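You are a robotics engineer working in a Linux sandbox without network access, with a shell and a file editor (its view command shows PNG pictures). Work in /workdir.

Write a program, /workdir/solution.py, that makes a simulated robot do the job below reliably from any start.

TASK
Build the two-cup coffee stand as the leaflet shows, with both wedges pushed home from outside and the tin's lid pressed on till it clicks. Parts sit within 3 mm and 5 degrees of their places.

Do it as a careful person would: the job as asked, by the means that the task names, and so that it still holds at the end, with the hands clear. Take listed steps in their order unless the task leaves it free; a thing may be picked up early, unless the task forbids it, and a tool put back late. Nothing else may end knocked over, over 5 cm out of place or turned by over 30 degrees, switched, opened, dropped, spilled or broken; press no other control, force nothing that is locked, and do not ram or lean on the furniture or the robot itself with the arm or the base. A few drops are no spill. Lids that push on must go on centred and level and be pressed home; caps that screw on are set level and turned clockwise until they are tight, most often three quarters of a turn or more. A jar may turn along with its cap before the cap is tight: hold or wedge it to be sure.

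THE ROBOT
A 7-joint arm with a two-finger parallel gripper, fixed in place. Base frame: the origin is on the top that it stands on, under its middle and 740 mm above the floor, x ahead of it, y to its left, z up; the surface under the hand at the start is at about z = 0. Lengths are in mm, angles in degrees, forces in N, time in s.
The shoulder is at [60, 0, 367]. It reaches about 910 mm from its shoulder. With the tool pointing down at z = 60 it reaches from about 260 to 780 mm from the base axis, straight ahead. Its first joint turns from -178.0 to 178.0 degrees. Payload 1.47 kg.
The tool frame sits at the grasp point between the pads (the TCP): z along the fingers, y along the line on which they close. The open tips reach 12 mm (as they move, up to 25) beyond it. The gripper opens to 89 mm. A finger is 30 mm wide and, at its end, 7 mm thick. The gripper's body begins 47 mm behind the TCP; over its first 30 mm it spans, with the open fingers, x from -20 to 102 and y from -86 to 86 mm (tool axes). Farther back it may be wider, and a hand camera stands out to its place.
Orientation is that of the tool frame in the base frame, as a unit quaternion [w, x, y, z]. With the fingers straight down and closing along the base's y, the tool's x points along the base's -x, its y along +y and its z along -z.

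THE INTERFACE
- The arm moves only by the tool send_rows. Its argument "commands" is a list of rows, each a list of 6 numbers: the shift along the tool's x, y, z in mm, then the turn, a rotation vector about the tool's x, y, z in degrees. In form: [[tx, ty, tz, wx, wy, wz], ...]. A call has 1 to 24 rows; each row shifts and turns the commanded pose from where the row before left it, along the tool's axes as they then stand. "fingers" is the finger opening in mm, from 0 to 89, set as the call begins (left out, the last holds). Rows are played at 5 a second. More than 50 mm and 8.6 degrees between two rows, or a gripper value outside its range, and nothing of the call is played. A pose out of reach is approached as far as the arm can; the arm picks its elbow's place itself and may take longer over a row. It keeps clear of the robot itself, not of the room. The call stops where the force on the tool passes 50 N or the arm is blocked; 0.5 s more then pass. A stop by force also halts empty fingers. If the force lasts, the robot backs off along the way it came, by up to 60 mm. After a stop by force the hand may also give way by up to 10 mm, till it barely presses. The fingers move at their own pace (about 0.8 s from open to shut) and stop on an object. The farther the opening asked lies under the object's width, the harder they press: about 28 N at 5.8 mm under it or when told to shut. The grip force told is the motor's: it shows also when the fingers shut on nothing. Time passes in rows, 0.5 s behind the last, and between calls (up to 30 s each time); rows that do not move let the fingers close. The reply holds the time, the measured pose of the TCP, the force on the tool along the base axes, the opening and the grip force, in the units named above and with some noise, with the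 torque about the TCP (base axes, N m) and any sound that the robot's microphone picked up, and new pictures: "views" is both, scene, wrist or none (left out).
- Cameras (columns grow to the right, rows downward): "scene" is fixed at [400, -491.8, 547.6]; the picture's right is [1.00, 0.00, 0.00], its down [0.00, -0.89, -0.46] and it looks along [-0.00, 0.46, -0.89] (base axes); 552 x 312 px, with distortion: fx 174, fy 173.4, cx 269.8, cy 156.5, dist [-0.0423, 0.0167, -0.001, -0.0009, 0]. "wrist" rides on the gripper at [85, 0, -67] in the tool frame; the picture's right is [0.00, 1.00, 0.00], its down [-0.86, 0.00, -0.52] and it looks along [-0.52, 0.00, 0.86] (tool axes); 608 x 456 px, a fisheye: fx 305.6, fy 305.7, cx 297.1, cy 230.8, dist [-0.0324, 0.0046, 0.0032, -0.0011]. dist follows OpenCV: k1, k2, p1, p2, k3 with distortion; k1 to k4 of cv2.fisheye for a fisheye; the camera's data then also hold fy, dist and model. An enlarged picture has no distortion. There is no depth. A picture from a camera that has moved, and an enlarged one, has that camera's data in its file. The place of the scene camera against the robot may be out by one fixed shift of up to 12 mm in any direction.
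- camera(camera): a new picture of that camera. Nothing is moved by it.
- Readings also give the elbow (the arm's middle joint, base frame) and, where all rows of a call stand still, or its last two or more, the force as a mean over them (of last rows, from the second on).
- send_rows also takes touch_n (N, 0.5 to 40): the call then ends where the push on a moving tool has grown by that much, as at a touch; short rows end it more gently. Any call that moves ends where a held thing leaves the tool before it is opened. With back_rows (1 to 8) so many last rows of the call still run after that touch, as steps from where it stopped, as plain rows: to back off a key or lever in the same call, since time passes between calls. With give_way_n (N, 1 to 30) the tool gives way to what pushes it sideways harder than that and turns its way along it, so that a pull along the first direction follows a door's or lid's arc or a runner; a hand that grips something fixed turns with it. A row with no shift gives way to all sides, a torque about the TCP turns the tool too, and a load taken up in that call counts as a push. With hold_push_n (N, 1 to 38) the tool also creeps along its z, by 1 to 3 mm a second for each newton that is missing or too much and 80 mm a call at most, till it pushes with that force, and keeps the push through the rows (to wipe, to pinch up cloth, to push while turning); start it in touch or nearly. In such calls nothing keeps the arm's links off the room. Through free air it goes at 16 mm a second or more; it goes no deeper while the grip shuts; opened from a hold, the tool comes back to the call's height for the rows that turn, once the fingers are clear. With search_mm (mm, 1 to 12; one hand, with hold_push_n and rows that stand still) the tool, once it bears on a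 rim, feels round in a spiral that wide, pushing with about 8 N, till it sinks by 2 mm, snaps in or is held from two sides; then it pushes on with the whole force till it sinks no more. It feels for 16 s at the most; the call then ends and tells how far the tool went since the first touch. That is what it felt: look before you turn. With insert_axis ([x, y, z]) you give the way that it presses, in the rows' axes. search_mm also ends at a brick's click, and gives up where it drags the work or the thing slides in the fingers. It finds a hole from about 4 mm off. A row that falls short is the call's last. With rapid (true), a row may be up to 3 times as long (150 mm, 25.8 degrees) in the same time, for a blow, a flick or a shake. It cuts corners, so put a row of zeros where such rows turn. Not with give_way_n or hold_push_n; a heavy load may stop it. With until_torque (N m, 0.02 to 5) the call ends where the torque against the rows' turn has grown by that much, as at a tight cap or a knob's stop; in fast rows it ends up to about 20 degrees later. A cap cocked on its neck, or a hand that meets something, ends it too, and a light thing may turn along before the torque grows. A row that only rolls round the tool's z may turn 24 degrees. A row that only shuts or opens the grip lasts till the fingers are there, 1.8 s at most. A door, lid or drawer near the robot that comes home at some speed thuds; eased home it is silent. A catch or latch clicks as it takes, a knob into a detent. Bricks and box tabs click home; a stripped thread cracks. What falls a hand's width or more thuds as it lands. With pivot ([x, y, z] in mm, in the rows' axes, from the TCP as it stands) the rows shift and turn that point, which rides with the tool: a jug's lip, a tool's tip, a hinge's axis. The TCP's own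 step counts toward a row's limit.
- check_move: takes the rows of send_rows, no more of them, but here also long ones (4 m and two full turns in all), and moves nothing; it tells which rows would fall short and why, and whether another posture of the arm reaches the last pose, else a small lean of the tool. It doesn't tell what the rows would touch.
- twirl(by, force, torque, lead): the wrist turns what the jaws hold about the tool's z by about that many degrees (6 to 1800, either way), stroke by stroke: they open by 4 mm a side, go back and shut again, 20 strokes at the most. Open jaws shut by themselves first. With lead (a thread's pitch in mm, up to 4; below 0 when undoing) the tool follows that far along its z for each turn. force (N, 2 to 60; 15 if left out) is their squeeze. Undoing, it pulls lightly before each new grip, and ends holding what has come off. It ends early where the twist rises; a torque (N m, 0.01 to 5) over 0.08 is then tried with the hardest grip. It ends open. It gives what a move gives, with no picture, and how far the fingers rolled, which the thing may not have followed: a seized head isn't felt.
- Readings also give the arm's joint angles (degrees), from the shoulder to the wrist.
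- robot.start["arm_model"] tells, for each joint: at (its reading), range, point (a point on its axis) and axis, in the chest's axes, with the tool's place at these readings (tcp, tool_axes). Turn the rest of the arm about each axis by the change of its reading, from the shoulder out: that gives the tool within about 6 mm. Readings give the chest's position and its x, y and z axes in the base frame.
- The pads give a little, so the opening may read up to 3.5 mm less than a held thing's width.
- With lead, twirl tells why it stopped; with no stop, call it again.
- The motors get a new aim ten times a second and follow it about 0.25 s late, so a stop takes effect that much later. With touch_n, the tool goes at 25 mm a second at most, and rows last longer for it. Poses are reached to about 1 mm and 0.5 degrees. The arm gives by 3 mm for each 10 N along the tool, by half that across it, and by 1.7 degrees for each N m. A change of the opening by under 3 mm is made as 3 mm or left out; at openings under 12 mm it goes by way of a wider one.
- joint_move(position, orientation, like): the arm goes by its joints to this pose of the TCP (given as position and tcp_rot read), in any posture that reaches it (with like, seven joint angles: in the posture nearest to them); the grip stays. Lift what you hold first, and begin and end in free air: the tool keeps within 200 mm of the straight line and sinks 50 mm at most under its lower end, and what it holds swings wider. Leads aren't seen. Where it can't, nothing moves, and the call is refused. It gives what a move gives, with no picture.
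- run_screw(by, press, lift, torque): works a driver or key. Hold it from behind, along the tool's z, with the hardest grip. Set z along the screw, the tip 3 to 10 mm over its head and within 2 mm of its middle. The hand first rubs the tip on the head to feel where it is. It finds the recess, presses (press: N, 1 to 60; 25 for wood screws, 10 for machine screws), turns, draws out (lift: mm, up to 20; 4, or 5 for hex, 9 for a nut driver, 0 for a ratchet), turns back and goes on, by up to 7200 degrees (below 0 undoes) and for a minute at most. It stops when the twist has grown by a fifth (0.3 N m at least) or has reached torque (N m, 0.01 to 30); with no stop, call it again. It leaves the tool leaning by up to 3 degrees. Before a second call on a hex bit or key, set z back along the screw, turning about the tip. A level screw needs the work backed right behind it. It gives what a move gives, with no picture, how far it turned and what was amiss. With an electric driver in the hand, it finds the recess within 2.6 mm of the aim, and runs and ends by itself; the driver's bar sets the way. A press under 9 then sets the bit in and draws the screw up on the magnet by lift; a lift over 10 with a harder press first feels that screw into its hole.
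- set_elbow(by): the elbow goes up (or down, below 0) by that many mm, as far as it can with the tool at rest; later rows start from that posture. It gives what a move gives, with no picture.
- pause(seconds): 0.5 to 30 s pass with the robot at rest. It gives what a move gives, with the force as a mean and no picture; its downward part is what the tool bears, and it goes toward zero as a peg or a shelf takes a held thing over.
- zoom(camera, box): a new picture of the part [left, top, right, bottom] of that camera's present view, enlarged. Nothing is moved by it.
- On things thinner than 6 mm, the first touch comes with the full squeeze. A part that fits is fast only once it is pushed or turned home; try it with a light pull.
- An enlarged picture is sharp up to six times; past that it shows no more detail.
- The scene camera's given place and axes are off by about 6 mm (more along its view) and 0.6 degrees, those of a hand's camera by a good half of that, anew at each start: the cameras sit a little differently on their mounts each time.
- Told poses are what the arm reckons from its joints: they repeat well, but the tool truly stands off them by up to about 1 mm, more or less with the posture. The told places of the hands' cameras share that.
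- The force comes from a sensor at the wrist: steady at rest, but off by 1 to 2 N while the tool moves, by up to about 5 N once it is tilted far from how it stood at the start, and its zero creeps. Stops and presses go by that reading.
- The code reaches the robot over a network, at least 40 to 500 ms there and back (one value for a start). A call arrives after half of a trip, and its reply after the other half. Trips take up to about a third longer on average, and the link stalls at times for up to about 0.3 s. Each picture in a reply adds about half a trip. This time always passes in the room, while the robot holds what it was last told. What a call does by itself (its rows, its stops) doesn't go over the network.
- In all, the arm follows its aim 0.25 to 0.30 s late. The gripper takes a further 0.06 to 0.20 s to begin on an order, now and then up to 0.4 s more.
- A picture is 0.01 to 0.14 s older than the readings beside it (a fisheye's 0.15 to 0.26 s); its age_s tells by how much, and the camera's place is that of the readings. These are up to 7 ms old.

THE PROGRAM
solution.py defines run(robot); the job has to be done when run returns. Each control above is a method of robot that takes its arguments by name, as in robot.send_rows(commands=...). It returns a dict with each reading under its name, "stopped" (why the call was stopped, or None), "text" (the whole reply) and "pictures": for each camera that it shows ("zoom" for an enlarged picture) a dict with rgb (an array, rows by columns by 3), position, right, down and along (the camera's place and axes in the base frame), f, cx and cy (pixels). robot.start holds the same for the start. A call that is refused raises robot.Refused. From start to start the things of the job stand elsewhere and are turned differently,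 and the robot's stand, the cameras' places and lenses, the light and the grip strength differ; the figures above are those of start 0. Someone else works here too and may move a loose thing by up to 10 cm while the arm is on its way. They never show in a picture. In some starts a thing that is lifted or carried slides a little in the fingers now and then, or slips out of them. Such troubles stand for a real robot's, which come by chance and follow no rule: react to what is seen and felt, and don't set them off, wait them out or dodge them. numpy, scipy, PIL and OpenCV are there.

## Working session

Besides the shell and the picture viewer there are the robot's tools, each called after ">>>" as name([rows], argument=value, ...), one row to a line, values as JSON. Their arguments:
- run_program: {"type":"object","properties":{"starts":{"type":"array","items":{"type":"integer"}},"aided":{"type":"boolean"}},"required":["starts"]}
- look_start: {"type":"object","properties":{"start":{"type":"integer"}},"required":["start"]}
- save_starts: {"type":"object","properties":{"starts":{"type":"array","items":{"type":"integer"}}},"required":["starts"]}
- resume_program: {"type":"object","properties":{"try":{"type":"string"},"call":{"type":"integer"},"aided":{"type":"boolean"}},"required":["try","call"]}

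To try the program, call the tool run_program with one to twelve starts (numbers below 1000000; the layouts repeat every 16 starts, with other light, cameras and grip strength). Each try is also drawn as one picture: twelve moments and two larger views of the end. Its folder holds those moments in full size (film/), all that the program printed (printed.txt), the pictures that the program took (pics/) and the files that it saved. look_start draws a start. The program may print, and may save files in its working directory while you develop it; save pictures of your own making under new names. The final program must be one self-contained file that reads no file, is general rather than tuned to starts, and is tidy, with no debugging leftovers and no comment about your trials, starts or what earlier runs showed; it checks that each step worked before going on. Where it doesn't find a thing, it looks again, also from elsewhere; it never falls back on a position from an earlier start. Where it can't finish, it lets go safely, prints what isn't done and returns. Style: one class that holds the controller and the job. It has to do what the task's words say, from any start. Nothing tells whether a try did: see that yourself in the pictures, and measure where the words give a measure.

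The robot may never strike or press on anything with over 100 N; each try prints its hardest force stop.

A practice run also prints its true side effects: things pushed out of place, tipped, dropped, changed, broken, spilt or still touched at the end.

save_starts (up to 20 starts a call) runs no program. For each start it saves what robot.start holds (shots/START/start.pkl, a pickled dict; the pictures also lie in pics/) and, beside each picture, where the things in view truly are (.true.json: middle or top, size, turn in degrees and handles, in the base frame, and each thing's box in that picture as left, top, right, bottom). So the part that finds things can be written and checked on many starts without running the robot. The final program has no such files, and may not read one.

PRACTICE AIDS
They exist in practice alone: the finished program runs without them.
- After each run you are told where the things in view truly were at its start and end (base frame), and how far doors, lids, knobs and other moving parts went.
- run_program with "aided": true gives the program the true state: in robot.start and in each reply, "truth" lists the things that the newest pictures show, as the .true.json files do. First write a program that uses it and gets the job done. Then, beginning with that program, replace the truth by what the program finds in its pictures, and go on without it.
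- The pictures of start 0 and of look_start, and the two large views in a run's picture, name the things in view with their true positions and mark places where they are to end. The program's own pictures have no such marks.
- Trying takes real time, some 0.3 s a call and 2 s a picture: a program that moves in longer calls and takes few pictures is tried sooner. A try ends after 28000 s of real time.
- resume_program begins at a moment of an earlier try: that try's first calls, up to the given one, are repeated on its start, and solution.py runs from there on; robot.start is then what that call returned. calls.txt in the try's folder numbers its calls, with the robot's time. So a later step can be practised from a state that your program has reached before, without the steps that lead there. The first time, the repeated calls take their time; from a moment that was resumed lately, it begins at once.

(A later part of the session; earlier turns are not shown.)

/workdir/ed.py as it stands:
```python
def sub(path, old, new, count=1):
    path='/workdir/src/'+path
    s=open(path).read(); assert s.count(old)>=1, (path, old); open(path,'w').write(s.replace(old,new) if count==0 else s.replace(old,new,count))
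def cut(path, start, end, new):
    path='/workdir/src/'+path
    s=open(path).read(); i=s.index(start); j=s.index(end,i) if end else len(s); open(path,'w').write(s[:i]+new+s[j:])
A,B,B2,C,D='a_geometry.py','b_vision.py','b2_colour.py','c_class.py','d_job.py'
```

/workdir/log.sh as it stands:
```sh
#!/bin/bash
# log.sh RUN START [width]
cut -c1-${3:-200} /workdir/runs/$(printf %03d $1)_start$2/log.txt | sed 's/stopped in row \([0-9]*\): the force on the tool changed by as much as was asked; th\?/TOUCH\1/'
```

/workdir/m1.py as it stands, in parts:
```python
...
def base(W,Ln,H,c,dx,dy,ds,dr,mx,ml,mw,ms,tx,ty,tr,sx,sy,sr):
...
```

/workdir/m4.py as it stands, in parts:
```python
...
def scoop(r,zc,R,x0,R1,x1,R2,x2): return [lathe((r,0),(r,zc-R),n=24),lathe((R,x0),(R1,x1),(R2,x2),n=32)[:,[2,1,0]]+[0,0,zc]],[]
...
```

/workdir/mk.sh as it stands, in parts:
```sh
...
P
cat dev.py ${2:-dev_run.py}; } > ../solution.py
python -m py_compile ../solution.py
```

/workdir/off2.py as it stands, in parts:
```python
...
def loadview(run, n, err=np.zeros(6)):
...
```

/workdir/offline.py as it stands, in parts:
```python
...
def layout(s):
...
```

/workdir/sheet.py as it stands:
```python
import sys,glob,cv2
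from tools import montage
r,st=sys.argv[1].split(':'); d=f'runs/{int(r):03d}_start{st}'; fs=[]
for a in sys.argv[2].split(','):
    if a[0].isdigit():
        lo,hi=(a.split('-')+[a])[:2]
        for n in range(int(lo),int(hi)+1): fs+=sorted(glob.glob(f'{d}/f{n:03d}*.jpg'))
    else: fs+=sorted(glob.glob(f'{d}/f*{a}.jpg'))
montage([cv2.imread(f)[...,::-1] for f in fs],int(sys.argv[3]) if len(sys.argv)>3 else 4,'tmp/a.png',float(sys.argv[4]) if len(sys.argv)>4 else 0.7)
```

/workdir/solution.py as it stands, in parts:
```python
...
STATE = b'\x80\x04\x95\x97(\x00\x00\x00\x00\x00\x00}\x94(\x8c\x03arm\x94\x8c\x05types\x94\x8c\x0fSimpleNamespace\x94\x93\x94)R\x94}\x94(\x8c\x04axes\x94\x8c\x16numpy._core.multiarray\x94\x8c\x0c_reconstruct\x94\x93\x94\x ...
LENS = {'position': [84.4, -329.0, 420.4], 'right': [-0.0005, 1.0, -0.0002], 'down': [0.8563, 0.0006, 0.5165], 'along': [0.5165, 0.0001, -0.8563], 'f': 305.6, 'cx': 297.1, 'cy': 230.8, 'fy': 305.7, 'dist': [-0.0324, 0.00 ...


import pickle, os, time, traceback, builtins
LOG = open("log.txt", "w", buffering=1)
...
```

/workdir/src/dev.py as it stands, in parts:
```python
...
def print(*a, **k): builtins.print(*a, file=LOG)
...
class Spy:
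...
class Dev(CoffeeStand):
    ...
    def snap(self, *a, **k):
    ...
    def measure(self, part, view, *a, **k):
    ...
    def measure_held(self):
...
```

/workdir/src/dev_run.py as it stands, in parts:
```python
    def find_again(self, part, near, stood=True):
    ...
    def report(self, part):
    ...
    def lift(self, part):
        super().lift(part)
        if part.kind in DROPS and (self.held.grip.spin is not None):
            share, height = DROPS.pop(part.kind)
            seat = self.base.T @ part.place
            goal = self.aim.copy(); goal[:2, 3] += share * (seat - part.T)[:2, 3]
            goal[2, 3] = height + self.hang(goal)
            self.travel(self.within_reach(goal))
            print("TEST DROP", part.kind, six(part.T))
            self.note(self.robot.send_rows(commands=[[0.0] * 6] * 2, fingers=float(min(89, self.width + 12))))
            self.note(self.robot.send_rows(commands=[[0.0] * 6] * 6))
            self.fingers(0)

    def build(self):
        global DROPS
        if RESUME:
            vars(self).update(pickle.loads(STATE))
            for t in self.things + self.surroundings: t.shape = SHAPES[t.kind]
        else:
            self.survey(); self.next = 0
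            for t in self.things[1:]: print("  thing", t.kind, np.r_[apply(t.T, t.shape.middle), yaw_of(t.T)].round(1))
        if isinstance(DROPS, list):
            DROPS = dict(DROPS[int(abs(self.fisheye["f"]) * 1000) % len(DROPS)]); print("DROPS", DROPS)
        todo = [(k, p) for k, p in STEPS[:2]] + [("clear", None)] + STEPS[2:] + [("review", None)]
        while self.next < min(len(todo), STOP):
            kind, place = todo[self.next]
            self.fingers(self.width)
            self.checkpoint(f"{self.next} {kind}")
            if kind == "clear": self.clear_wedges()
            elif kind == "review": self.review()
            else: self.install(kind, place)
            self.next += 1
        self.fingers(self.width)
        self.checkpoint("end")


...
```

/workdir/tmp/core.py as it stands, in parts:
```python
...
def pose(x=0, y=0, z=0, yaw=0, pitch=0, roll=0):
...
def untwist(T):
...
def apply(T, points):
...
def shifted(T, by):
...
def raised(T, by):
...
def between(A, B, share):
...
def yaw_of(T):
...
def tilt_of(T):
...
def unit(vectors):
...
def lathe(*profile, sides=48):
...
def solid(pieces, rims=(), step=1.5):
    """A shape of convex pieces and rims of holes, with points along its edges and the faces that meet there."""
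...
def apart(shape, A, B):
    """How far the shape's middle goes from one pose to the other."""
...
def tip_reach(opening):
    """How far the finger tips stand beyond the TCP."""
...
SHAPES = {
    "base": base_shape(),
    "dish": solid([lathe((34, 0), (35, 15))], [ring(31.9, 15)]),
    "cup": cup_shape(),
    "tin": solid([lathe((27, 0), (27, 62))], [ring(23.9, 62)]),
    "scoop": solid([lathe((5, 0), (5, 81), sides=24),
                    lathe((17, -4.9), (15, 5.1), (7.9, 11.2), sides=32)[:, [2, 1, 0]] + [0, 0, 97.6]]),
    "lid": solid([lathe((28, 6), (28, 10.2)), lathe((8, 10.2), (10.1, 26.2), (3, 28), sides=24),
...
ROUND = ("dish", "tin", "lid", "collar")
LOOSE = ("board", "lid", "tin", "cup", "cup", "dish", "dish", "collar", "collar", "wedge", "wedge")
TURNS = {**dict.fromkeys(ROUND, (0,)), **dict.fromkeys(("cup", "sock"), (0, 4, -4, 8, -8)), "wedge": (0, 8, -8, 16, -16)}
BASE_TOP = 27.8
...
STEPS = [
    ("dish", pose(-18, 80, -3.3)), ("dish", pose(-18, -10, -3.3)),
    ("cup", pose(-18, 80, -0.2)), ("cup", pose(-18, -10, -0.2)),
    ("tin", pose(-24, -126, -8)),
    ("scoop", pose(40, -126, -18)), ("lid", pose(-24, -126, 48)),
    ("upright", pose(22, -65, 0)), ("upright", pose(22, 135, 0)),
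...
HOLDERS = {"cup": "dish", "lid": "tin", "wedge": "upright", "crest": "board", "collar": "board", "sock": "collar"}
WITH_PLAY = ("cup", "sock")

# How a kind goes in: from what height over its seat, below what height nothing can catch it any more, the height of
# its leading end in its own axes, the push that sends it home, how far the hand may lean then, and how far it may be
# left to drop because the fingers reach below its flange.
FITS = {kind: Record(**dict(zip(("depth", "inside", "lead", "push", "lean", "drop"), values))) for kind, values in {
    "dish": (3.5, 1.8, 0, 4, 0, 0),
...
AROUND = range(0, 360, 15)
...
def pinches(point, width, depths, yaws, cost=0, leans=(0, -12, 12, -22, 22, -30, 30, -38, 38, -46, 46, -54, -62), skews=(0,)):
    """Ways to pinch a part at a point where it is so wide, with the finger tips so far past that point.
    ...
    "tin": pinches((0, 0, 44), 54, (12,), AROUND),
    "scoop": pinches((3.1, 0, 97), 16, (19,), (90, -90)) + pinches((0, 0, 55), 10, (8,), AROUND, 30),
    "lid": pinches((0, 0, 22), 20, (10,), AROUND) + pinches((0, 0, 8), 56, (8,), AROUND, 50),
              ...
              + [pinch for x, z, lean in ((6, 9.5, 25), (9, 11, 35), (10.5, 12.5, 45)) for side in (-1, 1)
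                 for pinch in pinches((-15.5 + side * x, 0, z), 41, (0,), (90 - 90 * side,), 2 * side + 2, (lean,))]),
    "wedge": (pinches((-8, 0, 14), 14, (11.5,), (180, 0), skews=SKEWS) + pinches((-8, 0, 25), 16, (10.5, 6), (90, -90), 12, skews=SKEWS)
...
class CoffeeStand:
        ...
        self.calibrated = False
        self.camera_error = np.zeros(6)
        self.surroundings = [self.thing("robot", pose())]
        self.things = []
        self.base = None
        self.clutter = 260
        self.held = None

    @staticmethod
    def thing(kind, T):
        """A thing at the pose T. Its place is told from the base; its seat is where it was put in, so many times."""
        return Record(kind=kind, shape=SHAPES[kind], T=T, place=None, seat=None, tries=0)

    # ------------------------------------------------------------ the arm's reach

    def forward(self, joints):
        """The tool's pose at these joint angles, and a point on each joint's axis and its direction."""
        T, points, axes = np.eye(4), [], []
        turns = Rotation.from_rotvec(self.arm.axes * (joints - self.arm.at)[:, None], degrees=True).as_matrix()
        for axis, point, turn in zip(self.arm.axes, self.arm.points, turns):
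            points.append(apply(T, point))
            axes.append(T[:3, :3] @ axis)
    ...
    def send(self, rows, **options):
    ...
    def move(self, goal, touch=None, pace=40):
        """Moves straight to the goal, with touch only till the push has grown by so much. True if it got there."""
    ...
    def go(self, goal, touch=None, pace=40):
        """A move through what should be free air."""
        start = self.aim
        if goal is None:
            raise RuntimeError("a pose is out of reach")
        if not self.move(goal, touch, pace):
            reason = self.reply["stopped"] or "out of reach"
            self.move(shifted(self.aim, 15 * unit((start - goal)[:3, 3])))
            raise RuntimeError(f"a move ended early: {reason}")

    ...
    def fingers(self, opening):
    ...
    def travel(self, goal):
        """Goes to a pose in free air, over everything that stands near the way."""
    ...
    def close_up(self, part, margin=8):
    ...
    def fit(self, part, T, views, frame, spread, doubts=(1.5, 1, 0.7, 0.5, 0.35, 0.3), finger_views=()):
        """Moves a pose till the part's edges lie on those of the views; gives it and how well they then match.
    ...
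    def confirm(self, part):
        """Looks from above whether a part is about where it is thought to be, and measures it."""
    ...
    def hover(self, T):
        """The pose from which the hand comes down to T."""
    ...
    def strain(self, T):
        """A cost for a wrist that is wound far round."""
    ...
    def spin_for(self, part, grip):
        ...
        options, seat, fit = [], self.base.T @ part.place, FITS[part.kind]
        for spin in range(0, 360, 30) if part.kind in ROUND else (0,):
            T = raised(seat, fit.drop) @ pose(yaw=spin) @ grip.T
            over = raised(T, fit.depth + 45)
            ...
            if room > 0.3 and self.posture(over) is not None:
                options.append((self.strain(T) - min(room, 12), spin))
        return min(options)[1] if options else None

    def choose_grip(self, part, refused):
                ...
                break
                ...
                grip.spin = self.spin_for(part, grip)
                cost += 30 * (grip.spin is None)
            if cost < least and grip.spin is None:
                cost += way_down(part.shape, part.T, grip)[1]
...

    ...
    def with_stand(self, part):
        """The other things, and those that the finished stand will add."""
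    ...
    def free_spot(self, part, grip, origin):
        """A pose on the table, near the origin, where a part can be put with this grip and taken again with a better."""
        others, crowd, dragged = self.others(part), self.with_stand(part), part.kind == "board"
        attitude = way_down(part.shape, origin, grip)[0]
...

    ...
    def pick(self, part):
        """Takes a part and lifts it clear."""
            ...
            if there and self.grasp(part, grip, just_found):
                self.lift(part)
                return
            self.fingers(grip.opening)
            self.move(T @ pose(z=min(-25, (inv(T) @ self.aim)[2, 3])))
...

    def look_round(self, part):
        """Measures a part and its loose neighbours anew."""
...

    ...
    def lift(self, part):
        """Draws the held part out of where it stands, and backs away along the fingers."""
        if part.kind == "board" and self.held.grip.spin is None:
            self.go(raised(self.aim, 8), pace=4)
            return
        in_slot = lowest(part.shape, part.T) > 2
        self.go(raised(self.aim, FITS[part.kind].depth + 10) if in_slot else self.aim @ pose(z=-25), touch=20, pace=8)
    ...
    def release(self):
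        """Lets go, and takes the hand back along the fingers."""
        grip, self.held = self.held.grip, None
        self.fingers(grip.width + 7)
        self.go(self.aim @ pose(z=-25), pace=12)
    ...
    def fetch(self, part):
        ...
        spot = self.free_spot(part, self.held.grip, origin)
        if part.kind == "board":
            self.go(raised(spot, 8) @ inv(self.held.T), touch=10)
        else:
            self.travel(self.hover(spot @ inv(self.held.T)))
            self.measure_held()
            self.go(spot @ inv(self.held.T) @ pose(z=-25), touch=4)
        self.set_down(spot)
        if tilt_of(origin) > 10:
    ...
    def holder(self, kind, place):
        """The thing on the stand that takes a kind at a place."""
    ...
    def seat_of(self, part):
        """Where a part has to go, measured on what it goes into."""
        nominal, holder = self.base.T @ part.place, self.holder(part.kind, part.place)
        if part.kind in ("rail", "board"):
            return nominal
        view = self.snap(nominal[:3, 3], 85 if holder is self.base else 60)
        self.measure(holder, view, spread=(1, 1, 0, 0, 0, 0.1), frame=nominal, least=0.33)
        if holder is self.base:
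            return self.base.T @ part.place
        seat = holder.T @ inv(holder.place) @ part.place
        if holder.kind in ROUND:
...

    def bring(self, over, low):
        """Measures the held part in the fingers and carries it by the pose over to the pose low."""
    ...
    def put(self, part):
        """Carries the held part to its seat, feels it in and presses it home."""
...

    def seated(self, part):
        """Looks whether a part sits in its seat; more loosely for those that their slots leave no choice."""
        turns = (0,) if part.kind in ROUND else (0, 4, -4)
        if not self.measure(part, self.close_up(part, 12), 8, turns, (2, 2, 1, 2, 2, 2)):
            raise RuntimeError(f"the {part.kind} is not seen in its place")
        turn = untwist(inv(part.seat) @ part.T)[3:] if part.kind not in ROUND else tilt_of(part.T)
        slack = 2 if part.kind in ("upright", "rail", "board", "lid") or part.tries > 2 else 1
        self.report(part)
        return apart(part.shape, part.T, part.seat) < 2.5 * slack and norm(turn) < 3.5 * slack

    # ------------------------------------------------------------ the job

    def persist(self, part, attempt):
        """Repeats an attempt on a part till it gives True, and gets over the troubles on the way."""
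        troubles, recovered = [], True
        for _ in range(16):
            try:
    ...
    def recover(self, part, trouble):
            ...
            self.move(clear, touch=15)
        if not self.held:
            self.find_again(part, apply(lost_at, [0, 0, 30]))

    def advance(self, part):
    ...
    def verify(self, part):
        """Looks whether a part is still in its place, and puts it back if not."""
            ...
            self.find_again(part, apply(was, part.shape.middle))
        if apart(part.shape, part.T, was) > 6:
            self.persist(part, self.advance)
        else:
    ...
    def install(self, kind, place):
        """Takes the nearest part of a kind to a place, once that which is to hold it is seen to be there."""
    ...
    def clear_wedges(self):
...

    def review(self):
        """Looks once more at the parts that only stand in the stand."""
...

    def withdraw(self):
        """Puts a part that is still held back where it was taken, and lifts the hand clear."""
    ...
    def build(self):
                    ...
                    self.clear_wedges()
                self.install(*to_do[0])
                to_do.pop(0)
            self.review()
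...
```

View /workdir/tmp/a.png

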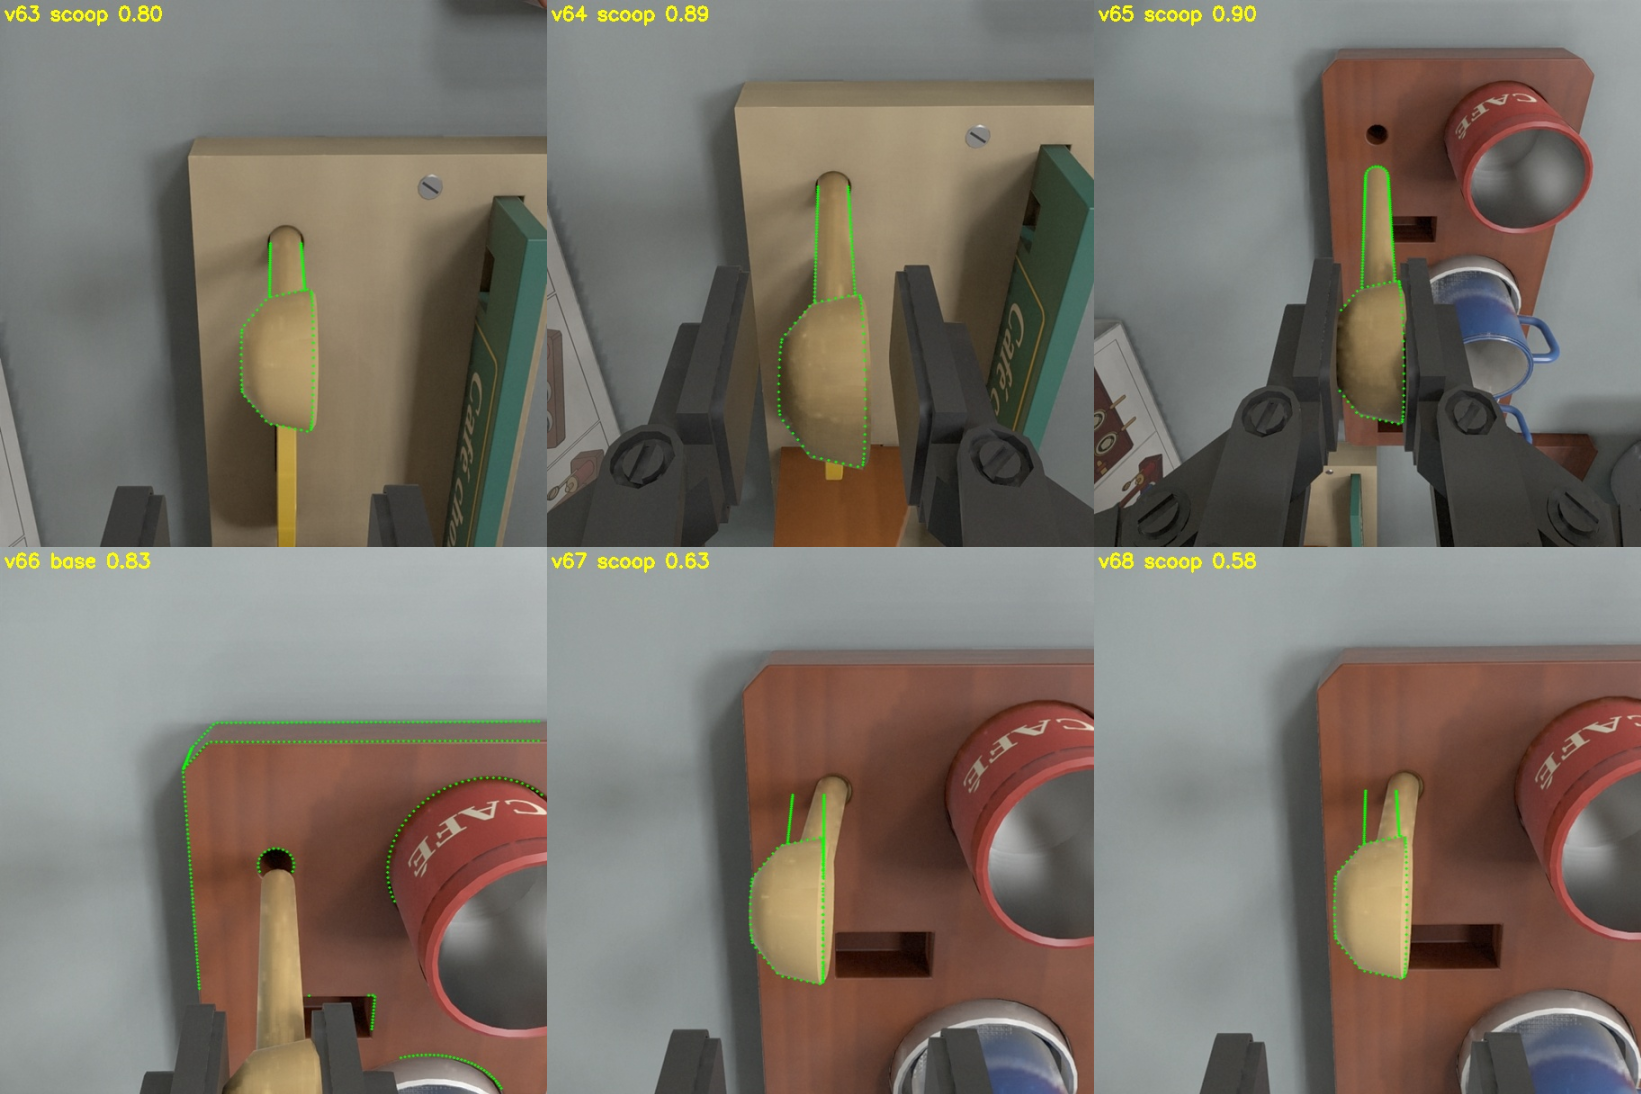

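```bash
cd /workdir; cat > tmp/e1.py <<'E'
from ed import *
# back-off
sub(C,'''            self.move(shifted(self.aim, 15 * unit((start - goal)[:3, 3])))
''','''            self.move(between(self.aim, start, min(1, 15 / (norm((start - self.aim)[:3, 3]) + 1e-9))))
''')
sub(A,'''    "scoop": solid([lathe((5, 0), (5, 81), sides=24),
                    lathe((17, -4.9), (15, 5.1), (7.9, 11.2), sides=32)[:, [2, 1, 0]] + [0, 0, 97.6]]),''',
'''    "scoop": solid([lathe((4, 0), (5, 1), (5, 81), sides=24),
                    lathe((17, -5), (15, 5), (8, 11), (0.5, 12), sides=32)[:, [2, 1, 0]] + [0, 0, 98]]),''')
E
python tmp/e1.py
cat > tmp/sc2.py <<'E'
from off2 import *
import core
c=layout(0)
def shape(foot,top=98):
    return solid([lathe(*foot,(5,81),sides=24), lathe((17, -5), (15, 5), (8, 11), (0.5, 12), sides=32)[:, [2, 1, 0]] + [0, 0, top]])
cases=[]
for d in sorted(glob.glob('runs/035_*')+glob.glob('runs/036*')):
    for f in sorted(glob.glob(d+'/f*scoop.pkl')):
        p=tools.pk(f)
        if 'grip' in p: cases.append((d,int(f.split('/f')[-1][:3]),p)); break
for name,foot in dict(a=[(5,0)],b=[(4,0),(5,1)],c=[(3.5,0),(5,1.5)],d=[(3,0),(5,2)],e=[(3.5,0),(5,3)],f=[(3.5,0),(5,4)]).items():
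    out=[]
    for d,n,p in cases:
        v=loadview(d,n); v.camera=v.saved_camera
        part=c.thing('scoop',p['was']); part.shape=shape(foot); c.things=[]; c.held=True
        pads=v.tool@pose(z=tip_reach(16)-8,roll=90)
        T,s=c.fit(part,p['was'],[v],pads,(1,1,.3,.2,.3,.7))
        T2,s2=c.fit(part,p['T'],[v],pads,(1,1,.3,.2,.3,.7))
        out.append(np.r_[s,untwist(inv(pads)@T@inv(p['was'])@pads)[[0,1,5]],s2,untwist(inv(pads)@T2@inv(p['was'])@pads)[[0,1,5]]])
    print(name); print(np.array(out).round(2))
E
PYTHONPATH=. python tmp/sc2.py
```

```text
Traceback (most recent call last):
  File "/workdir/tmp/sc2.py", line 1, in <module>
    from off2 import *
  File "/workdir/off2.py", line 1, in <module>
    from offline import *
  File "/workdir/offline.py", line 4, in <module>
    from core import *
  File "/workdir/tmp/core.py", line 10, in <module>
    import cv2
ModuleNotFoundError: No module named 'cv2'
```

```bash
cd /workdir; echo $PYTHONPATH; grep -n "between(self.aim, start" src/c_class.py; python tmp/sc2.py
```

```text
131:            self.move(between(self.aim, start, min(1, 15 / (norm((start - self.aim)[:3, 3]) + 1e-9))))
a
[[ 0.81 -0.24 -0.01  0.24  0.96  2.07 -1.93  1.39]
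 [ 0.76  0.01 -0.19  0.11  0.98  1.88 -1.73  1.53]
 [ 0.76  0.23 -0.27 -0.04  0.98  1.69 -1.61  1.55]
 [ 0.93 -0.02 -0.43 -0.67  0.91  0.04 -0.42 -0.92]
 [ 0.53 -0.38 -0.31  0.17  0.98  3.18 -4.84  2.68]
 [ 0.71  0.02 -0.1   0.03  0.95  1.51 -1.21  1.38]]
b
[[ 0.85 -0.18 -0.03  0.17  0.96  2.16 -1.95  1.17]
 [ 0.88 -0.12 -0.15  0.33  0.94  2.07 -1.77  1.36]
 [ 0.69 -0.04 -0.19  0.19  0.98  1.86 -1.65  1.37]
 [ 0.91 -0.01 -0.56 -0.5   0.91  0.06 -0.62 -0.66]
 [ 0.55 -0.37 -0.31  0.16  0.98  3.27 -4.85  2.46]
 [ 0.82 -0.11 -0.06  0.27  0.95  1.6  -1.23  1.17]]
c
[[ 0.91 -0.08 -0.06  0.08  0.96  2.22 -1.96  1.06]
 [ 0.94 -0.02 -0.19  0.27  0.94  2.17 -1.8   1.28]
 [ 0.78 -0.09 -0.18  0.27  0.97  1.97 -1.68  1.29]
 [ 0.91  0.01 -0.67 -0.37  0.91  0.07 -0.72 -0.52]
 [ 0.56 -0.44 -0.24  0.25  0.98  3.32 -4.87  2.35]
 [ 0.84 -0.07 -0.08  0.2   0.95  1.65 -1.24  1.06]]
d
[[ 0.89  0.05 -0.1  -0.    0.94  2.27 -1.97  0.96]
 [ 0.96  0.1  -0.22  0.2   0.87  2.25 -1.82  1.18]
 [ 0.83 -0.02 -0.2   0.23  0.97  2.09 -1.72  1.21]
 [ 0.91  0.02 -0.77 -0.24  0.92  0.08 -0.82 -0.39]
 [ 0.65 -0.57 -0.18  0.5   0.98  3.38 -4.88  2.24]
 [ 0.84  0.03 -0.11  0.11  0.95  1.7  -1.26  0.95]]
e
[[ 0.97  0.32 -0.15 -0.14  0.94  2.4  -1.98  0.75]
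 [ 0.97  0.3  -0.26  0.02  0.82  2.45 -1.88  0.99]
 [ 0.94  0.19 -0.26  0.05  0.85  2.35 -1.81  1.05]
 [ 0.92  0.04 -0.97  0.03  0.92  0.11 -1.05 -0.08]
 [ 0.69 -0.56 -0.2   0.5   0.98  3.48 -4.9   2.02]
 [ 0.84  0.26 -0.19 -0.05  0.95  1.8  -1.28  0.73]]
f
[[ 0.95  0.5  -0.11 -0.22  0.94  2.49 -1.99  0.63]
 [ 0.97  0.4  -0.27 -0.1   0.82  2.52 -1.89  0.88]
 [ 0.97  0.32 -0.29 -0.08  0.85  2.51 -1.86  0.95]
 [ 0.92  0.04 -1.    0.07  0.91  0.11 -1.07 -0.06]
 [ 0.75 -0.55 -0.21  0.53  0.98  3.55 -4.91  1.89]
 [ 0.9   0.45 -0.25 -0.2   0.95  1.88 -1.3   0.58]]
```

```bash
cd /workdir; python - <<'E'
from ed import *
sub(A,'lathe((4, 0), (5, 1), (5, 81), sides=24)','lathe((3.5, 0), (5, 2.5), (5, 81), sides=24)')
E
cat > src/dev_x1.py <<'E'


def run(robot):
    global WATCH
    spy = Spy(robot)
    spy.start = dict(robot.start, pictures={"wrist": dict(LENS, rgb=np.zeros((456, 608, 3), np.uint8))})
    d = Dev(spy)
    vars(d).update(pickle.loads(STATE))
    for t in d.things + d.surroundings: t.shape = SHAPES[t.kind]
    part = [t for t in d.things if t.kind == "scoop"][0]
    part.place = STEPS[5][1]
    d.pick(part)
    grip = d.held.grip
    d.put(part)
    WATCH = "scoop"
    d.send([[0.0] * 6] * 5)
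    T = part.seat @ grip.T
    d.fingers(50)
    d.go(T)
    def wait(n, **k): d.send([[0.0] * 6] * n, **k)
    for variant in ["old", "gentle", "cage", "old", "gentle", "cage", "gentle-", "gentle+", "old+", "cage", "old-", "gentle"]:
        print("VARIANT", variant)
        dx = -1 if variant[-1] == "-" else 1 if variant[-1] == "+" else 0
        d.go(shifted(T, [dx, 0, 0]))
        if variant != "cage":
            d.fingers(0); print("  w", d.width)
        if variant.startswith("old"): d.fingers(23)
        if variant.startswith("gentle"): wait(6, fingers=d.width + 3); print("  w", d.width)
        if variant == "cage": wait(2, fingers=24); wait(6, fingers=19.5); print("  w", d.width)
        wait(3, fingers=44); wait(1); wait(1); wait(8)
E
./mk.sh 'RESUME=("035_start18",279)' dev_x1.py
```

```text
(no output)
```

>>> resume_program(try="035_start18", call=278, aided=true)

```text
start 18: the program ran to its end; ended at 550 s after 115 calls; force stops 0; side effects: none; picture: runs/037_start18/film.png
truly, at the start (base frame, mm): drip dish middle [293.0, -504.0, 8.0], turned -81.0 degrees; enamel cup middle [82.0, -439.0, 29.0], turned -86.0 degrees; stand upright middle [440.0, 195.0, 116.0], turned -90.0 degrees; locking wedge middle [88.0, -182.0, 12.0], turned -57.0 degrees; brass collar middle [157.0, -723.0, 11.0], turned -81.0 degrees; flannel coffee sock middle [433.0, -542.0, 72.0], turned -90.0 degrees; drip dish middle [300.0, -629.0, 8.0], turned -81.0 degrees; enamel cup middle [141.0, -593.0, 29.0], turned -113.0 degrees; stand upright middle [440.0, 130.0, 116.0], turned -90.0 degrees; locking wedge middle [200.0, -306.0, 12.0], turned 86.0 degrees; brass collar middle [270.0, -722.0, 11.0], turned -87.0 degrees; flannel coffee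 sock middle [433.0, -628.0, 72.0], turned -90.0 degrees; name rail middle [375.0, 95.0, 36.0], turned -90.0 degrees; stand top board middle [206.0, 70.0, 7.0], turned -92.0 degrees; painted crest middle [445.0, 55.0, 42.0], turned -90.0 degrees; wooden coffee scoop middle [448.0, -17.0, 62.0], turned -90.0 degrees
truly, at the end (base frame, mm): drip dish middle [297.0, -170.0, 32.0], turned -87.0 degrees; enamel cup middle [286.0, -170.0, 57.0], turned -90.0 degrees; stand upright middle [440.0, 195.0, 116.0], turned -90.0 degrees; locking wedge middle [119.0, -519.0, 12.0], turned -57.0 degrees; brass collar middle [157.0, -723.0, 11.0], turned -81.0 degrees; flannel coffee sock middle [433.0, -542.0, 72.0], turned -90.0 degrees; drip dish middle [298.0, -261.0, 32.0], turned -52.0 degrees; enamel cup middle [285.0, -261.0, 57.0], turned -90.0 degrees; stand upright middle [440.0, 130.0, 116.0], turned -90.0 degrees; locking wedge middle [279.0, -500.0, 12.0], turned 86.0 degrees; brass collar middle [270.0, -722.0, 11.0], turned -87.0 degrees; flannel coffee sock middle [433.0, -628.0, 72.0], turned -90.0 degrees; stand top board middle [206.0, 70.0, 7.0], turned -92.0 degrees; painted crest middle [445.0, 55.0, 42.0], turned -90.0 degrees; wooden coffee scoop middle [358.0, -376.0, 66.0], turned -90.0 degrees; small coffee tin middle [291.0, -377.0, 51.0], turned -62.0 degrees
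```

```bash
cd /workdir; ./log.sh 37 18 | sed 's/watch \([0-9.]*\) \[.*\] \[(/\1 (/' | awk '/VARIANT/{printf "\n"} {printf "%s |", $0}' | cut -c1-900
```

```text
 grip scoop #0 lean 0 yaw 90 spin 0 room 24.7 | v63 scoop ok 0.73 at [445.  -16.7   5.    0.1   0.   -0. ] d [-0.7 -0.6 -0.  -0.   0.  -0.3] TRUE[-0.5 -0.3 -0.5] y0 t0/0 | v64 scoop ok 0.90 at [445.2 -17.    5.    0.2   0.   -0. ] d [ 0.1 -0.3  0.  -0.   0.   0.1] TRUE[-0.7 -0.  -0.5] y0 t0/0 | v65 held scoop 0.97 0.97 at [ 356.4 -375.7   74.     0.2   -0.3    0.1] d [-0.1 -0.1  0.6  0.3  0.   0.1] TRUE[-1.6 -0.2 -0.5] y0 t0/0 | v66 base ok 0.89 at [ 315.1 -250.2   27.8    0.3    0.     0. ] d [-0. -0.  0. -0.  0. -0.] |  before press [ 0.07 -0.52 -1.07 -0.14 -0.27  0.07] |   #303 t419.8 send_ {'touch_n': 6} p[357.9, -376.2, 111.8] F[-0.3, 0.3, 0.5] w16.7/20.8 q[-50, 23, -2, 126, 2, 30, 37] TOUCH5  |  after press [ 0.21 -0.38 -1.07 -0.14 -0.35  0.15] |      426.7 ([357.0, -377.0, 66.0], 0)] |      428.2 ([357.0, -377.0, 66.0], 0)] |      429.4 ([357.0, -377.0, 66.0], 0)] |
VARIANT old |      430.5 ([357.0, -377.0, 66.0], 0)] |      432.2 ([358.0, -376.0, 66.0], 0)] |  w 16.7 |      433.7 ([358.0, -376.0, 66.0], 0)] |      435.3 ([358.0, -376.0, 66.0], 0)] |      436.2 ([358.0, -376.0, 66.0], 0)] |      437.0 ([358.0, -376.0, 66.0], 0)] |      439.3 ([358.0, -376.0, 66.0], 0)] |
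VARIANT gentle |      440.4 ([358.0, -376.0, 66.0], 0)] |      442.1 ([358.0, -376.0, 66.0], 0)] |  w 16.7 |      443.9 ([358.0, -376.0, 66.0], 0)] |  w 20.1 |      445.6 ([358.0, -376.0, 66.0], 0)] |      446.4 ([358.0, -376.0, 66.0], 0)] |      447.3 ([358.0, -376.0, 66.0], 0)] |      449.6 ([358.0, -376.0, 66.0], 0)] |
VARIANT cage |      450.7 ([358.0, -376.0, 66.0], 0)] |      452.1 ([358.0, -376.0, 66.0], 0)] |      454.2 ([358.0, -376.0, 66.0], 0)] |  w 18.9 |      455.9 ([358.0, -376.0, 66.0], 0)] |      456.7 ([358.0, -376.0, 66.0], 0)] |      457.6 ([358.0, -376.0, 66.0], 0)] |      459.8 ([358.0, -376.0, 66.0], 0)] |
VARIANT old |      460.9 ([358.0, -376.0, 66.0], 0)] |      462.6 ([358.0, -376.0, 66.0], 0)] |  w 16.7 |      463.8 ([358.0, -376.0, 66.0], 0)] |      465.5 ([358.0, -376.0, 66.0], 0)] |      466.4 ([358.0, -376.0, 66.0], 0)] |      467.2 ([358.0, -376.0, 66.0], 0)] |      469.5 ([358.0, -376.0, 66.0], 0)] |
VARIANT gentle |      470.5 ([358.0, -376.0, 66.0], 0)] |      472.0 ([358.0, -376.0, 66.0], 0)] |  w 16.7 |      473.9 ([358.0, -376.0, 66.0], 0)] |  w 20.1 |      475.5 ([358.0, -376.0, 66.0], 0)] |      476.4 ([358.0, -376.0, 66.0], 0)] |      477.3 ([358.0, -376.0, 66.0], 0)] |      479.5 ([358.0, -376.0, 66.0], 0)] |
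VARIANT cage |      480.6 ([358.0, -376.0, 66.0], 0)] |      482.1 ([358.0, -376.0, 66.0], 0)] |      484.1 ([358.0, -376.0, 66.0], 0)] |  w 18.9 |      485.8 ([358.0, -376.0, 66.0], 0)] |      486.6 ([358.0, -376.0, 66.0], 0)] |      487.5 ([358.0, -376.0, 66.0], 0)] |      489.8 ([358.0, -376.0, 66.0], 0)] |
VARIANT gentle- |      490.9 ([358.0, -376.0, 66.0], 0)] |      492.5 ([358.0, -376.0, 66.0], 0)] |  w 16.7 |      494.4 ([358.0, -376.0, 66.0], 0)] |  w 20.1 |      496.0 ([358.0, -376.0, 66.0], 0)] |      496.9 ([358.0, -376.0, 66.0], 0)] |      497.8 ([358.0, -376.0, 66.0], 0)] |      500.0 ([358.0, -376.0, 66.0], 0)] |
VARIANT gentle+ |      501.1 ([358.0, -376.0, 66.0], 0)] |      502.6 ([359.0, -376.0, 66.0], 1)] |  w 16.7 |      504.4 ([358.0, -376.0, 66.0], 0)] |  w 20.1 |      506.1 ([358.0, -376.0, 66.0], 0)] |      507.0 ([358.0, -376.0, 66.0], 0)] |      507.8 ([358.0, -376.0, 66.0], 0)] |      510.1 ([358.0, -376.0, 66.0], 0)] |
VARIANT old+ |      511.2 ([358.0, -376.0, 66.0], 0)] |      512.9 ([358.0, -376.0, 66.0], 0)] |  w 16.7 |      514.1 ([360.0, -376.0, 66.0], 2)] |      515.8 ([360.0, -376.0, 66.0], 2)] |      516.7 ([360.0, -376.0, 66.0], 2)] |      517.5 ([360.0, -376.0, 66.0], 2)] |      519.8 ([360.0, -376.0, 66.0], 2)] |
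VARIANT cage |      520.9 ([360.0, -376.0, 66.0], 2)] |      522.3 ([360.0, -376.0, 66.0], 2)] |      524.4 ([359.0, -377.0, 66.0], 1)] |  w 18.9 |      526.1 ([359.0, -377.0, 66.0], 1)] |      526.9 ([359.0, -377.0, 66.0], 1)] |      527.8 ([359.0, -377.0, 66.0], 1)] |      530.0 ([359.0, -377.0, 66.0], 1)] |
VARIANT old- |      531.1 ([359.0, -377.0, 66.0], 1)] |      532.6 ([357.0, -377.0, 66.0], 1)] |  w 16.7 |      534.1 ([358.0, -376.0, 66.0], 1)] |      535.5 ([358.0, -376.0, 66.0], 1)] |      536.4 ([358.0, -376.0, 66.0], 0)] |      537.3 ([358.0, -376.0, 66.0], 0)] |      539.5 ([358.0, -377.0, 66.0], 0)] |
VARIANT gentle |      540.6 ([358.0, -377.0, 66.0], 0)] |      542.1 ([358.0, -376.0, 66.0], 0)] |  w 16.7 |      543.9 ([358.0, -376.0, 66.0], 0)] |  w 20.1 |      545.6 ([358.0, -376.0, 66.0], 0)] |      546.5 ([358.0, -376.0, 66.0], 0)] |      547.4 ([358.0, -376.0, 66.0], 0)] |      549.6 ([358.0, -376.0, 66.0], 0)] |
```

```bash
cd /workdir; cat > tmp/e2.py <<'E'
from ed import *
sub(D,'''        """Lets go, and takes the hand back along the fingers."""
        grip, self.held = self.held.grip, None
''','''        """Lets go, at first so little that the part comes to rest between the pads, and takes the hand back."""
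        grip, self.held = self.held.grip, None
        self.send([[0.0] * 6] * 6, fingers=min(89, self.width + 3.1))
''')
# board drag
sub(A,'''for pinch in pinches((-15.5 + side * x, 0, z), 41, (0,)''','''for pinch in pinches((-15.5 + side * x, 0, z), 46, (0,)''')
sub(A,'''"wedge": (0, 8, -8, 16, -16)}''','''"wedge": (0, 8, -8, 16, -16),
         "board": (0, 1.5, -1.5, 3, -3)}''')
sub(D,'''        self.fingers(0)
        if not grip.width - 5.5''','''        self.fingers(grip.width + 1.5 if self.dragged(part, grip) else 0)
        if not grip.width - 5.5''')
sub(D,'''        if part.kind == "board" and self.held.grip.spin is None:
            self.go(raised(self.aim, 8), pace=4)
            return
''','')
sub(D,'''                self.lift(part)
                return
''','''                if not self.dragged(part, grip):
                    self.lift(part)
                return
''')
sub(D,'''    def look_round(self, part):''','''    @staticmethod
    def dragged(part, grip):
        """A board that cannot be lifted to its place from where it lies is dragged, with the fingers loose in its holes."""
        return part.kind == "board" and grip.spin is None

    def look_round(self, part):''')
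sub(D,'''        if part.kind == "board":
            self.go(raised(spot, 8) @ inv(self.held.T), touch=10)
        else:
            self.travel(self.hover(spot @ inv(self.held.T)))
            self.measure_held()
            self.go(spot @ inv(self.held.T) @ pose(z=-25), touch=4)
''','''        if self.dragged(part, self.held.grip):
            self.move(spot @ inv(self.held.T), touch=12)
            self.release()
            return
        self.travel(self.hover(spot @ inv(self.held.T)))
        self.measure_held()
        self.go(spot @ inv(self.held.T) @ pose(z=-25), touch=4)
''')
sub(D,'''self.with_stand(part), part.kind == "board"''','''self.with_stand(part), self.dragged(part, grip)''')
# base follows
sub(D,'''        nominal, holder = self.base.T @ part.place, self.holder(part.kind, part.place)
        if part.kind in ("rail", "board"):
            return nominal
        view = self.snap(nominal[:3, 3], 85 if holder is self.base else 60)
        self.measure(holder, view, spread=(1, 1, 0, 0, 0, 0.1), frame=nominal, least=0.33)
        if holder is self.base:
            return self.base.T @ part.place
''','''        nominal, holder, was = self.base.T @ part.place, self.holder(part.kind, part.place), self.base.T
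        if part.kind in ("rail", "board"):
            return nominal
        view = self.snap(nominal[:3, 3], 85 if holder is self.base else 60)
        if not self.measure(holder, view, spread=(1, 1, 0, 0, 0, 0.1), frame=nominal, least=0.4):
            self.measure(holder, view, reach=8, turns=(0, 1, -1, 2, -2), frame=nominal, least=0.5)
        if holder is self.base:
            self.follow_base(was)
            return self.base.T @ part.place
''')
sub(D,'''    def bring(self, over, low):''','''    def follow_base(self, was):
        """Moves what is built on the base along with it."""
        for part in self.things:
            if part.seat is not None:
                part.T, part.seat = self.base.T @ inv(was) @ part.T, self.base.T @ inv(was) @ part.seat

    def bring(self, over, low):''')
sub(D,'''        if not self.held:
            self.find_again(part, apply(lost_at, [0, 0, 30]))
''','''        was = self.base.T
        if self.confirm(self.base) and norm((self.base.T - was)[:3, 3]) + abs(yaw_of(inv(was) @ self.base.T)) > 1.5:
            self.follow_base(was)
        else:
            self.base.T = was
        if not self.held:
            self.find_again(part, apply(lost_at, [0, 0, 30]))
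''')
# seated
cut(D,'    def seated(self, part):','    # ------------------------------------------------------------ the job','''    def seated(self, part):
        """Looks whether a part sits in its seat; more loosely for those that their slots leave no choice."""
        view, turns = self.close_up(part, 12), (0,) if part.kind in ROUND else (0, 4, -4)
        if part.kind == "scoop":
            leans = [part.seat @ pose(pitch=pitch, roll=roll) for pitch in (0, 2, -2, 4, -4) for roll in (0, 3.5, -3.5)]
            part.T = max((self.fit(part, T, [view], part.seat, (0.5, 0.5, 0.5, 2, 2, 2)) for T in leans),
                         key=lambda fit: fit[1] - 0.015 * tilt_of(fit[0]))[0]
        if not self.measure(part, view, 8, turns, (2, 2, 1, 2, 2, 2)):
            raise RuntimeError(f"the {part.kind} is not seen in its place")
        turn = untwist(inv(part.seat) @ part.T)[3:] if part.kind not in ROUND else tilt_of(part.T)
        facing = part.kind in ROUND or abs(yaw_of(inv(self.base.T @ part.place) @ part.seat)) < 10
        slack = 2 if part.kind in ("upright", "rail", "board", "lid") or part.tries > 2 else 1
        self.report(part)
        return facing and apart(part.shape, part.T, part.seat) < 2.5 * slack and norm(turn) < 3.5 * slack

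''')
sub(D,"if apart(part.shape, part.T, was) > 6:\n            self.persist","if apart(part.shape, part.T, was) > 4:\n            self.persist")
cut(D,'    def review(self):','    def withdraw','''    def review(self, *kinds):
        """Looks once more at parts that only stand in the stand."""
        for part in [thing for thing in self.things if thing.kind in kinds]:
            self.verify(part)

''')
sub(D,'''                self.install(*to_do[0])
''','''                if to_do[0][0] == "board":
                    self.review("cup")
                self.install(*to_do[0])
''')
sub(D,"            self.review()\n",'            self.review("scoop", "lid", "crest", "sock")\n')
sub('dev.py','''            if kind == "clear": self.clear_wedges()
            elif kind == "review": self.review()
''','') if False else None
sub('dev_run.py','''            elif kind == "review": self.review()
            else: self.install(kind, place)''','''            elif kind == "review": self.review("scoop", "lid", "crest", "sock")
            else:
                if kind == "board": self.review("cup")
                self.install(kind, place)''') if 'self.review()' in open('/workdir/src/dev_run.py').read() else sub('dev.py','''            elif kind == "review": self.review()
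            else: self.install(kind, place)''','''            elif kind == "review": self.review("scoop", "lid", "crest", "sock")
            else:
                if kind == "board": self.review("cup")
                self.install(kind, place)''')
# staging spins
sub(A,'''WITH_PLAY = ("cup", "sock")
''','''WITH_PLAY = ("cup", "sock")

# The turns with which a kind fits its seat. One that fell may go in askew first, to be taken anew from there.
SPINS = {**dict.fromkeys((*ROUND, "scoop"), range(0, 360, 30)), **dict.fromkeys(("upright", "rail", "crest"), (0, 180)),
         "sock": (0, 20, -20, 40, -40)}
''')
sub(D,"for spin in range(0, 360, 30) if part.kind in ROUND else (0,):","for spin in SPINS.get(part.kind, (0,)):")
sub(D,'''                options.append((self.strain(T) - min(room, 12), spin))
''','''                if not spin and part.kind not in ROUND:
                    return 0
                options.append((self.strain(T) - min(room, 12), spin))
''')
sub(D,'''                cost += 30 * (grip.spin is None)
''','''                cost += 30 if grip.spin is None else 25 * (grip.spin != 0 and part.kind not in ROUND)
''')
sub(A,'''pinches((0, 0, 55), 10, (8,), AROUND, 30)''','''pinches((0, 0, 46), 10, (8,), AROUND, 30)''')
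E
python tmp/e2.py; grep -n "review" src/dev*.py; ls runs/035_start16 | grep -E "sock|state" | tr '\n' ' '; grep "== " runs/035_start16/log.txt | tr '\n' ';'; python sheet.py 35:16 sock 4 0.7
```

```text
src/dev_run.py:49:        todo = [(k, p) for k, p in STEPS[:2]] + [("clear", None)] + STEPS[2:] + [("review", None)]
src/dev_run.py:55:            elif kind == "review": self.review("scoop", "lid", "crest", "sock")
src/dev_run.py:57:                if kind == "board": self.review("cup")
f018full sock rack.jpg f018full sock rack.pkl f130sock.jpg f130sock.pkl f131sock.jpg f131sock.pkl f132sock.jpg f132sock.pkl f134sock.jpg f134sock.pkl f136sock.jpg f136sock.pkl f137sock.jpg f137sock.pkl f138sock.jpg f138sock.pkl f140sock.jpg f140sock.pkl f143sock.jpg f143sock.pkl f144sock.jpg f144sock.pkl state104.pkl state134.pkl state181.pkl state214.pkl state247.pkl state277.pkl state334.pkl state365.pkl state400.pkl state434.pkl state462.pkl state508.pkl state557.pkl state604.pkl state633.pkl state662.pkl state715.pkl state75.pkl state752.pkl state785.pkl == 0 dish: call 75 t 114.3 cpu 34;== 1 dish: call 104 t 153.2 cpu 36;== 2 clear: call 134 t 194.1 cpu 37;== 3 cup: call 181 t 270.5 cpu 40;== 4 cup: call 214 t 315.9 cpu 42;== 5 tin: call 247 t 363.3 cpu 44;== 6 scoop: call 277 t 403.7 cpu 45;== 7 lid: call 334 t 481.8 cpu 46;== 8 upright: call 365 t 522.8 cpu 47;== 9 upright: call 400 t 575.6 cpu 49;== 10 rail: call 434 t 627.1 cpu 50;== 11 board: call 462 t 669.8 cpu 51;== 12 wedge: call 508 t 741.9 cpu 54;== 13 wedge: call 557 t 821.0 cpu 55;== 14 crest: call 604 t 893.6 cpu 57;== 15 collar: call 633 t 934.5 cpu 58;== 16 collar: call 662 t 976.9 cpu 59;== 17 sock: call 715 t 1060.5 cpu 65;== 18 sock: call 752 t 1115.0 cpu 66;== 19 review: call 785 t 1165.2 cpu 67;    elif kind ==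 "review": self.review();
```

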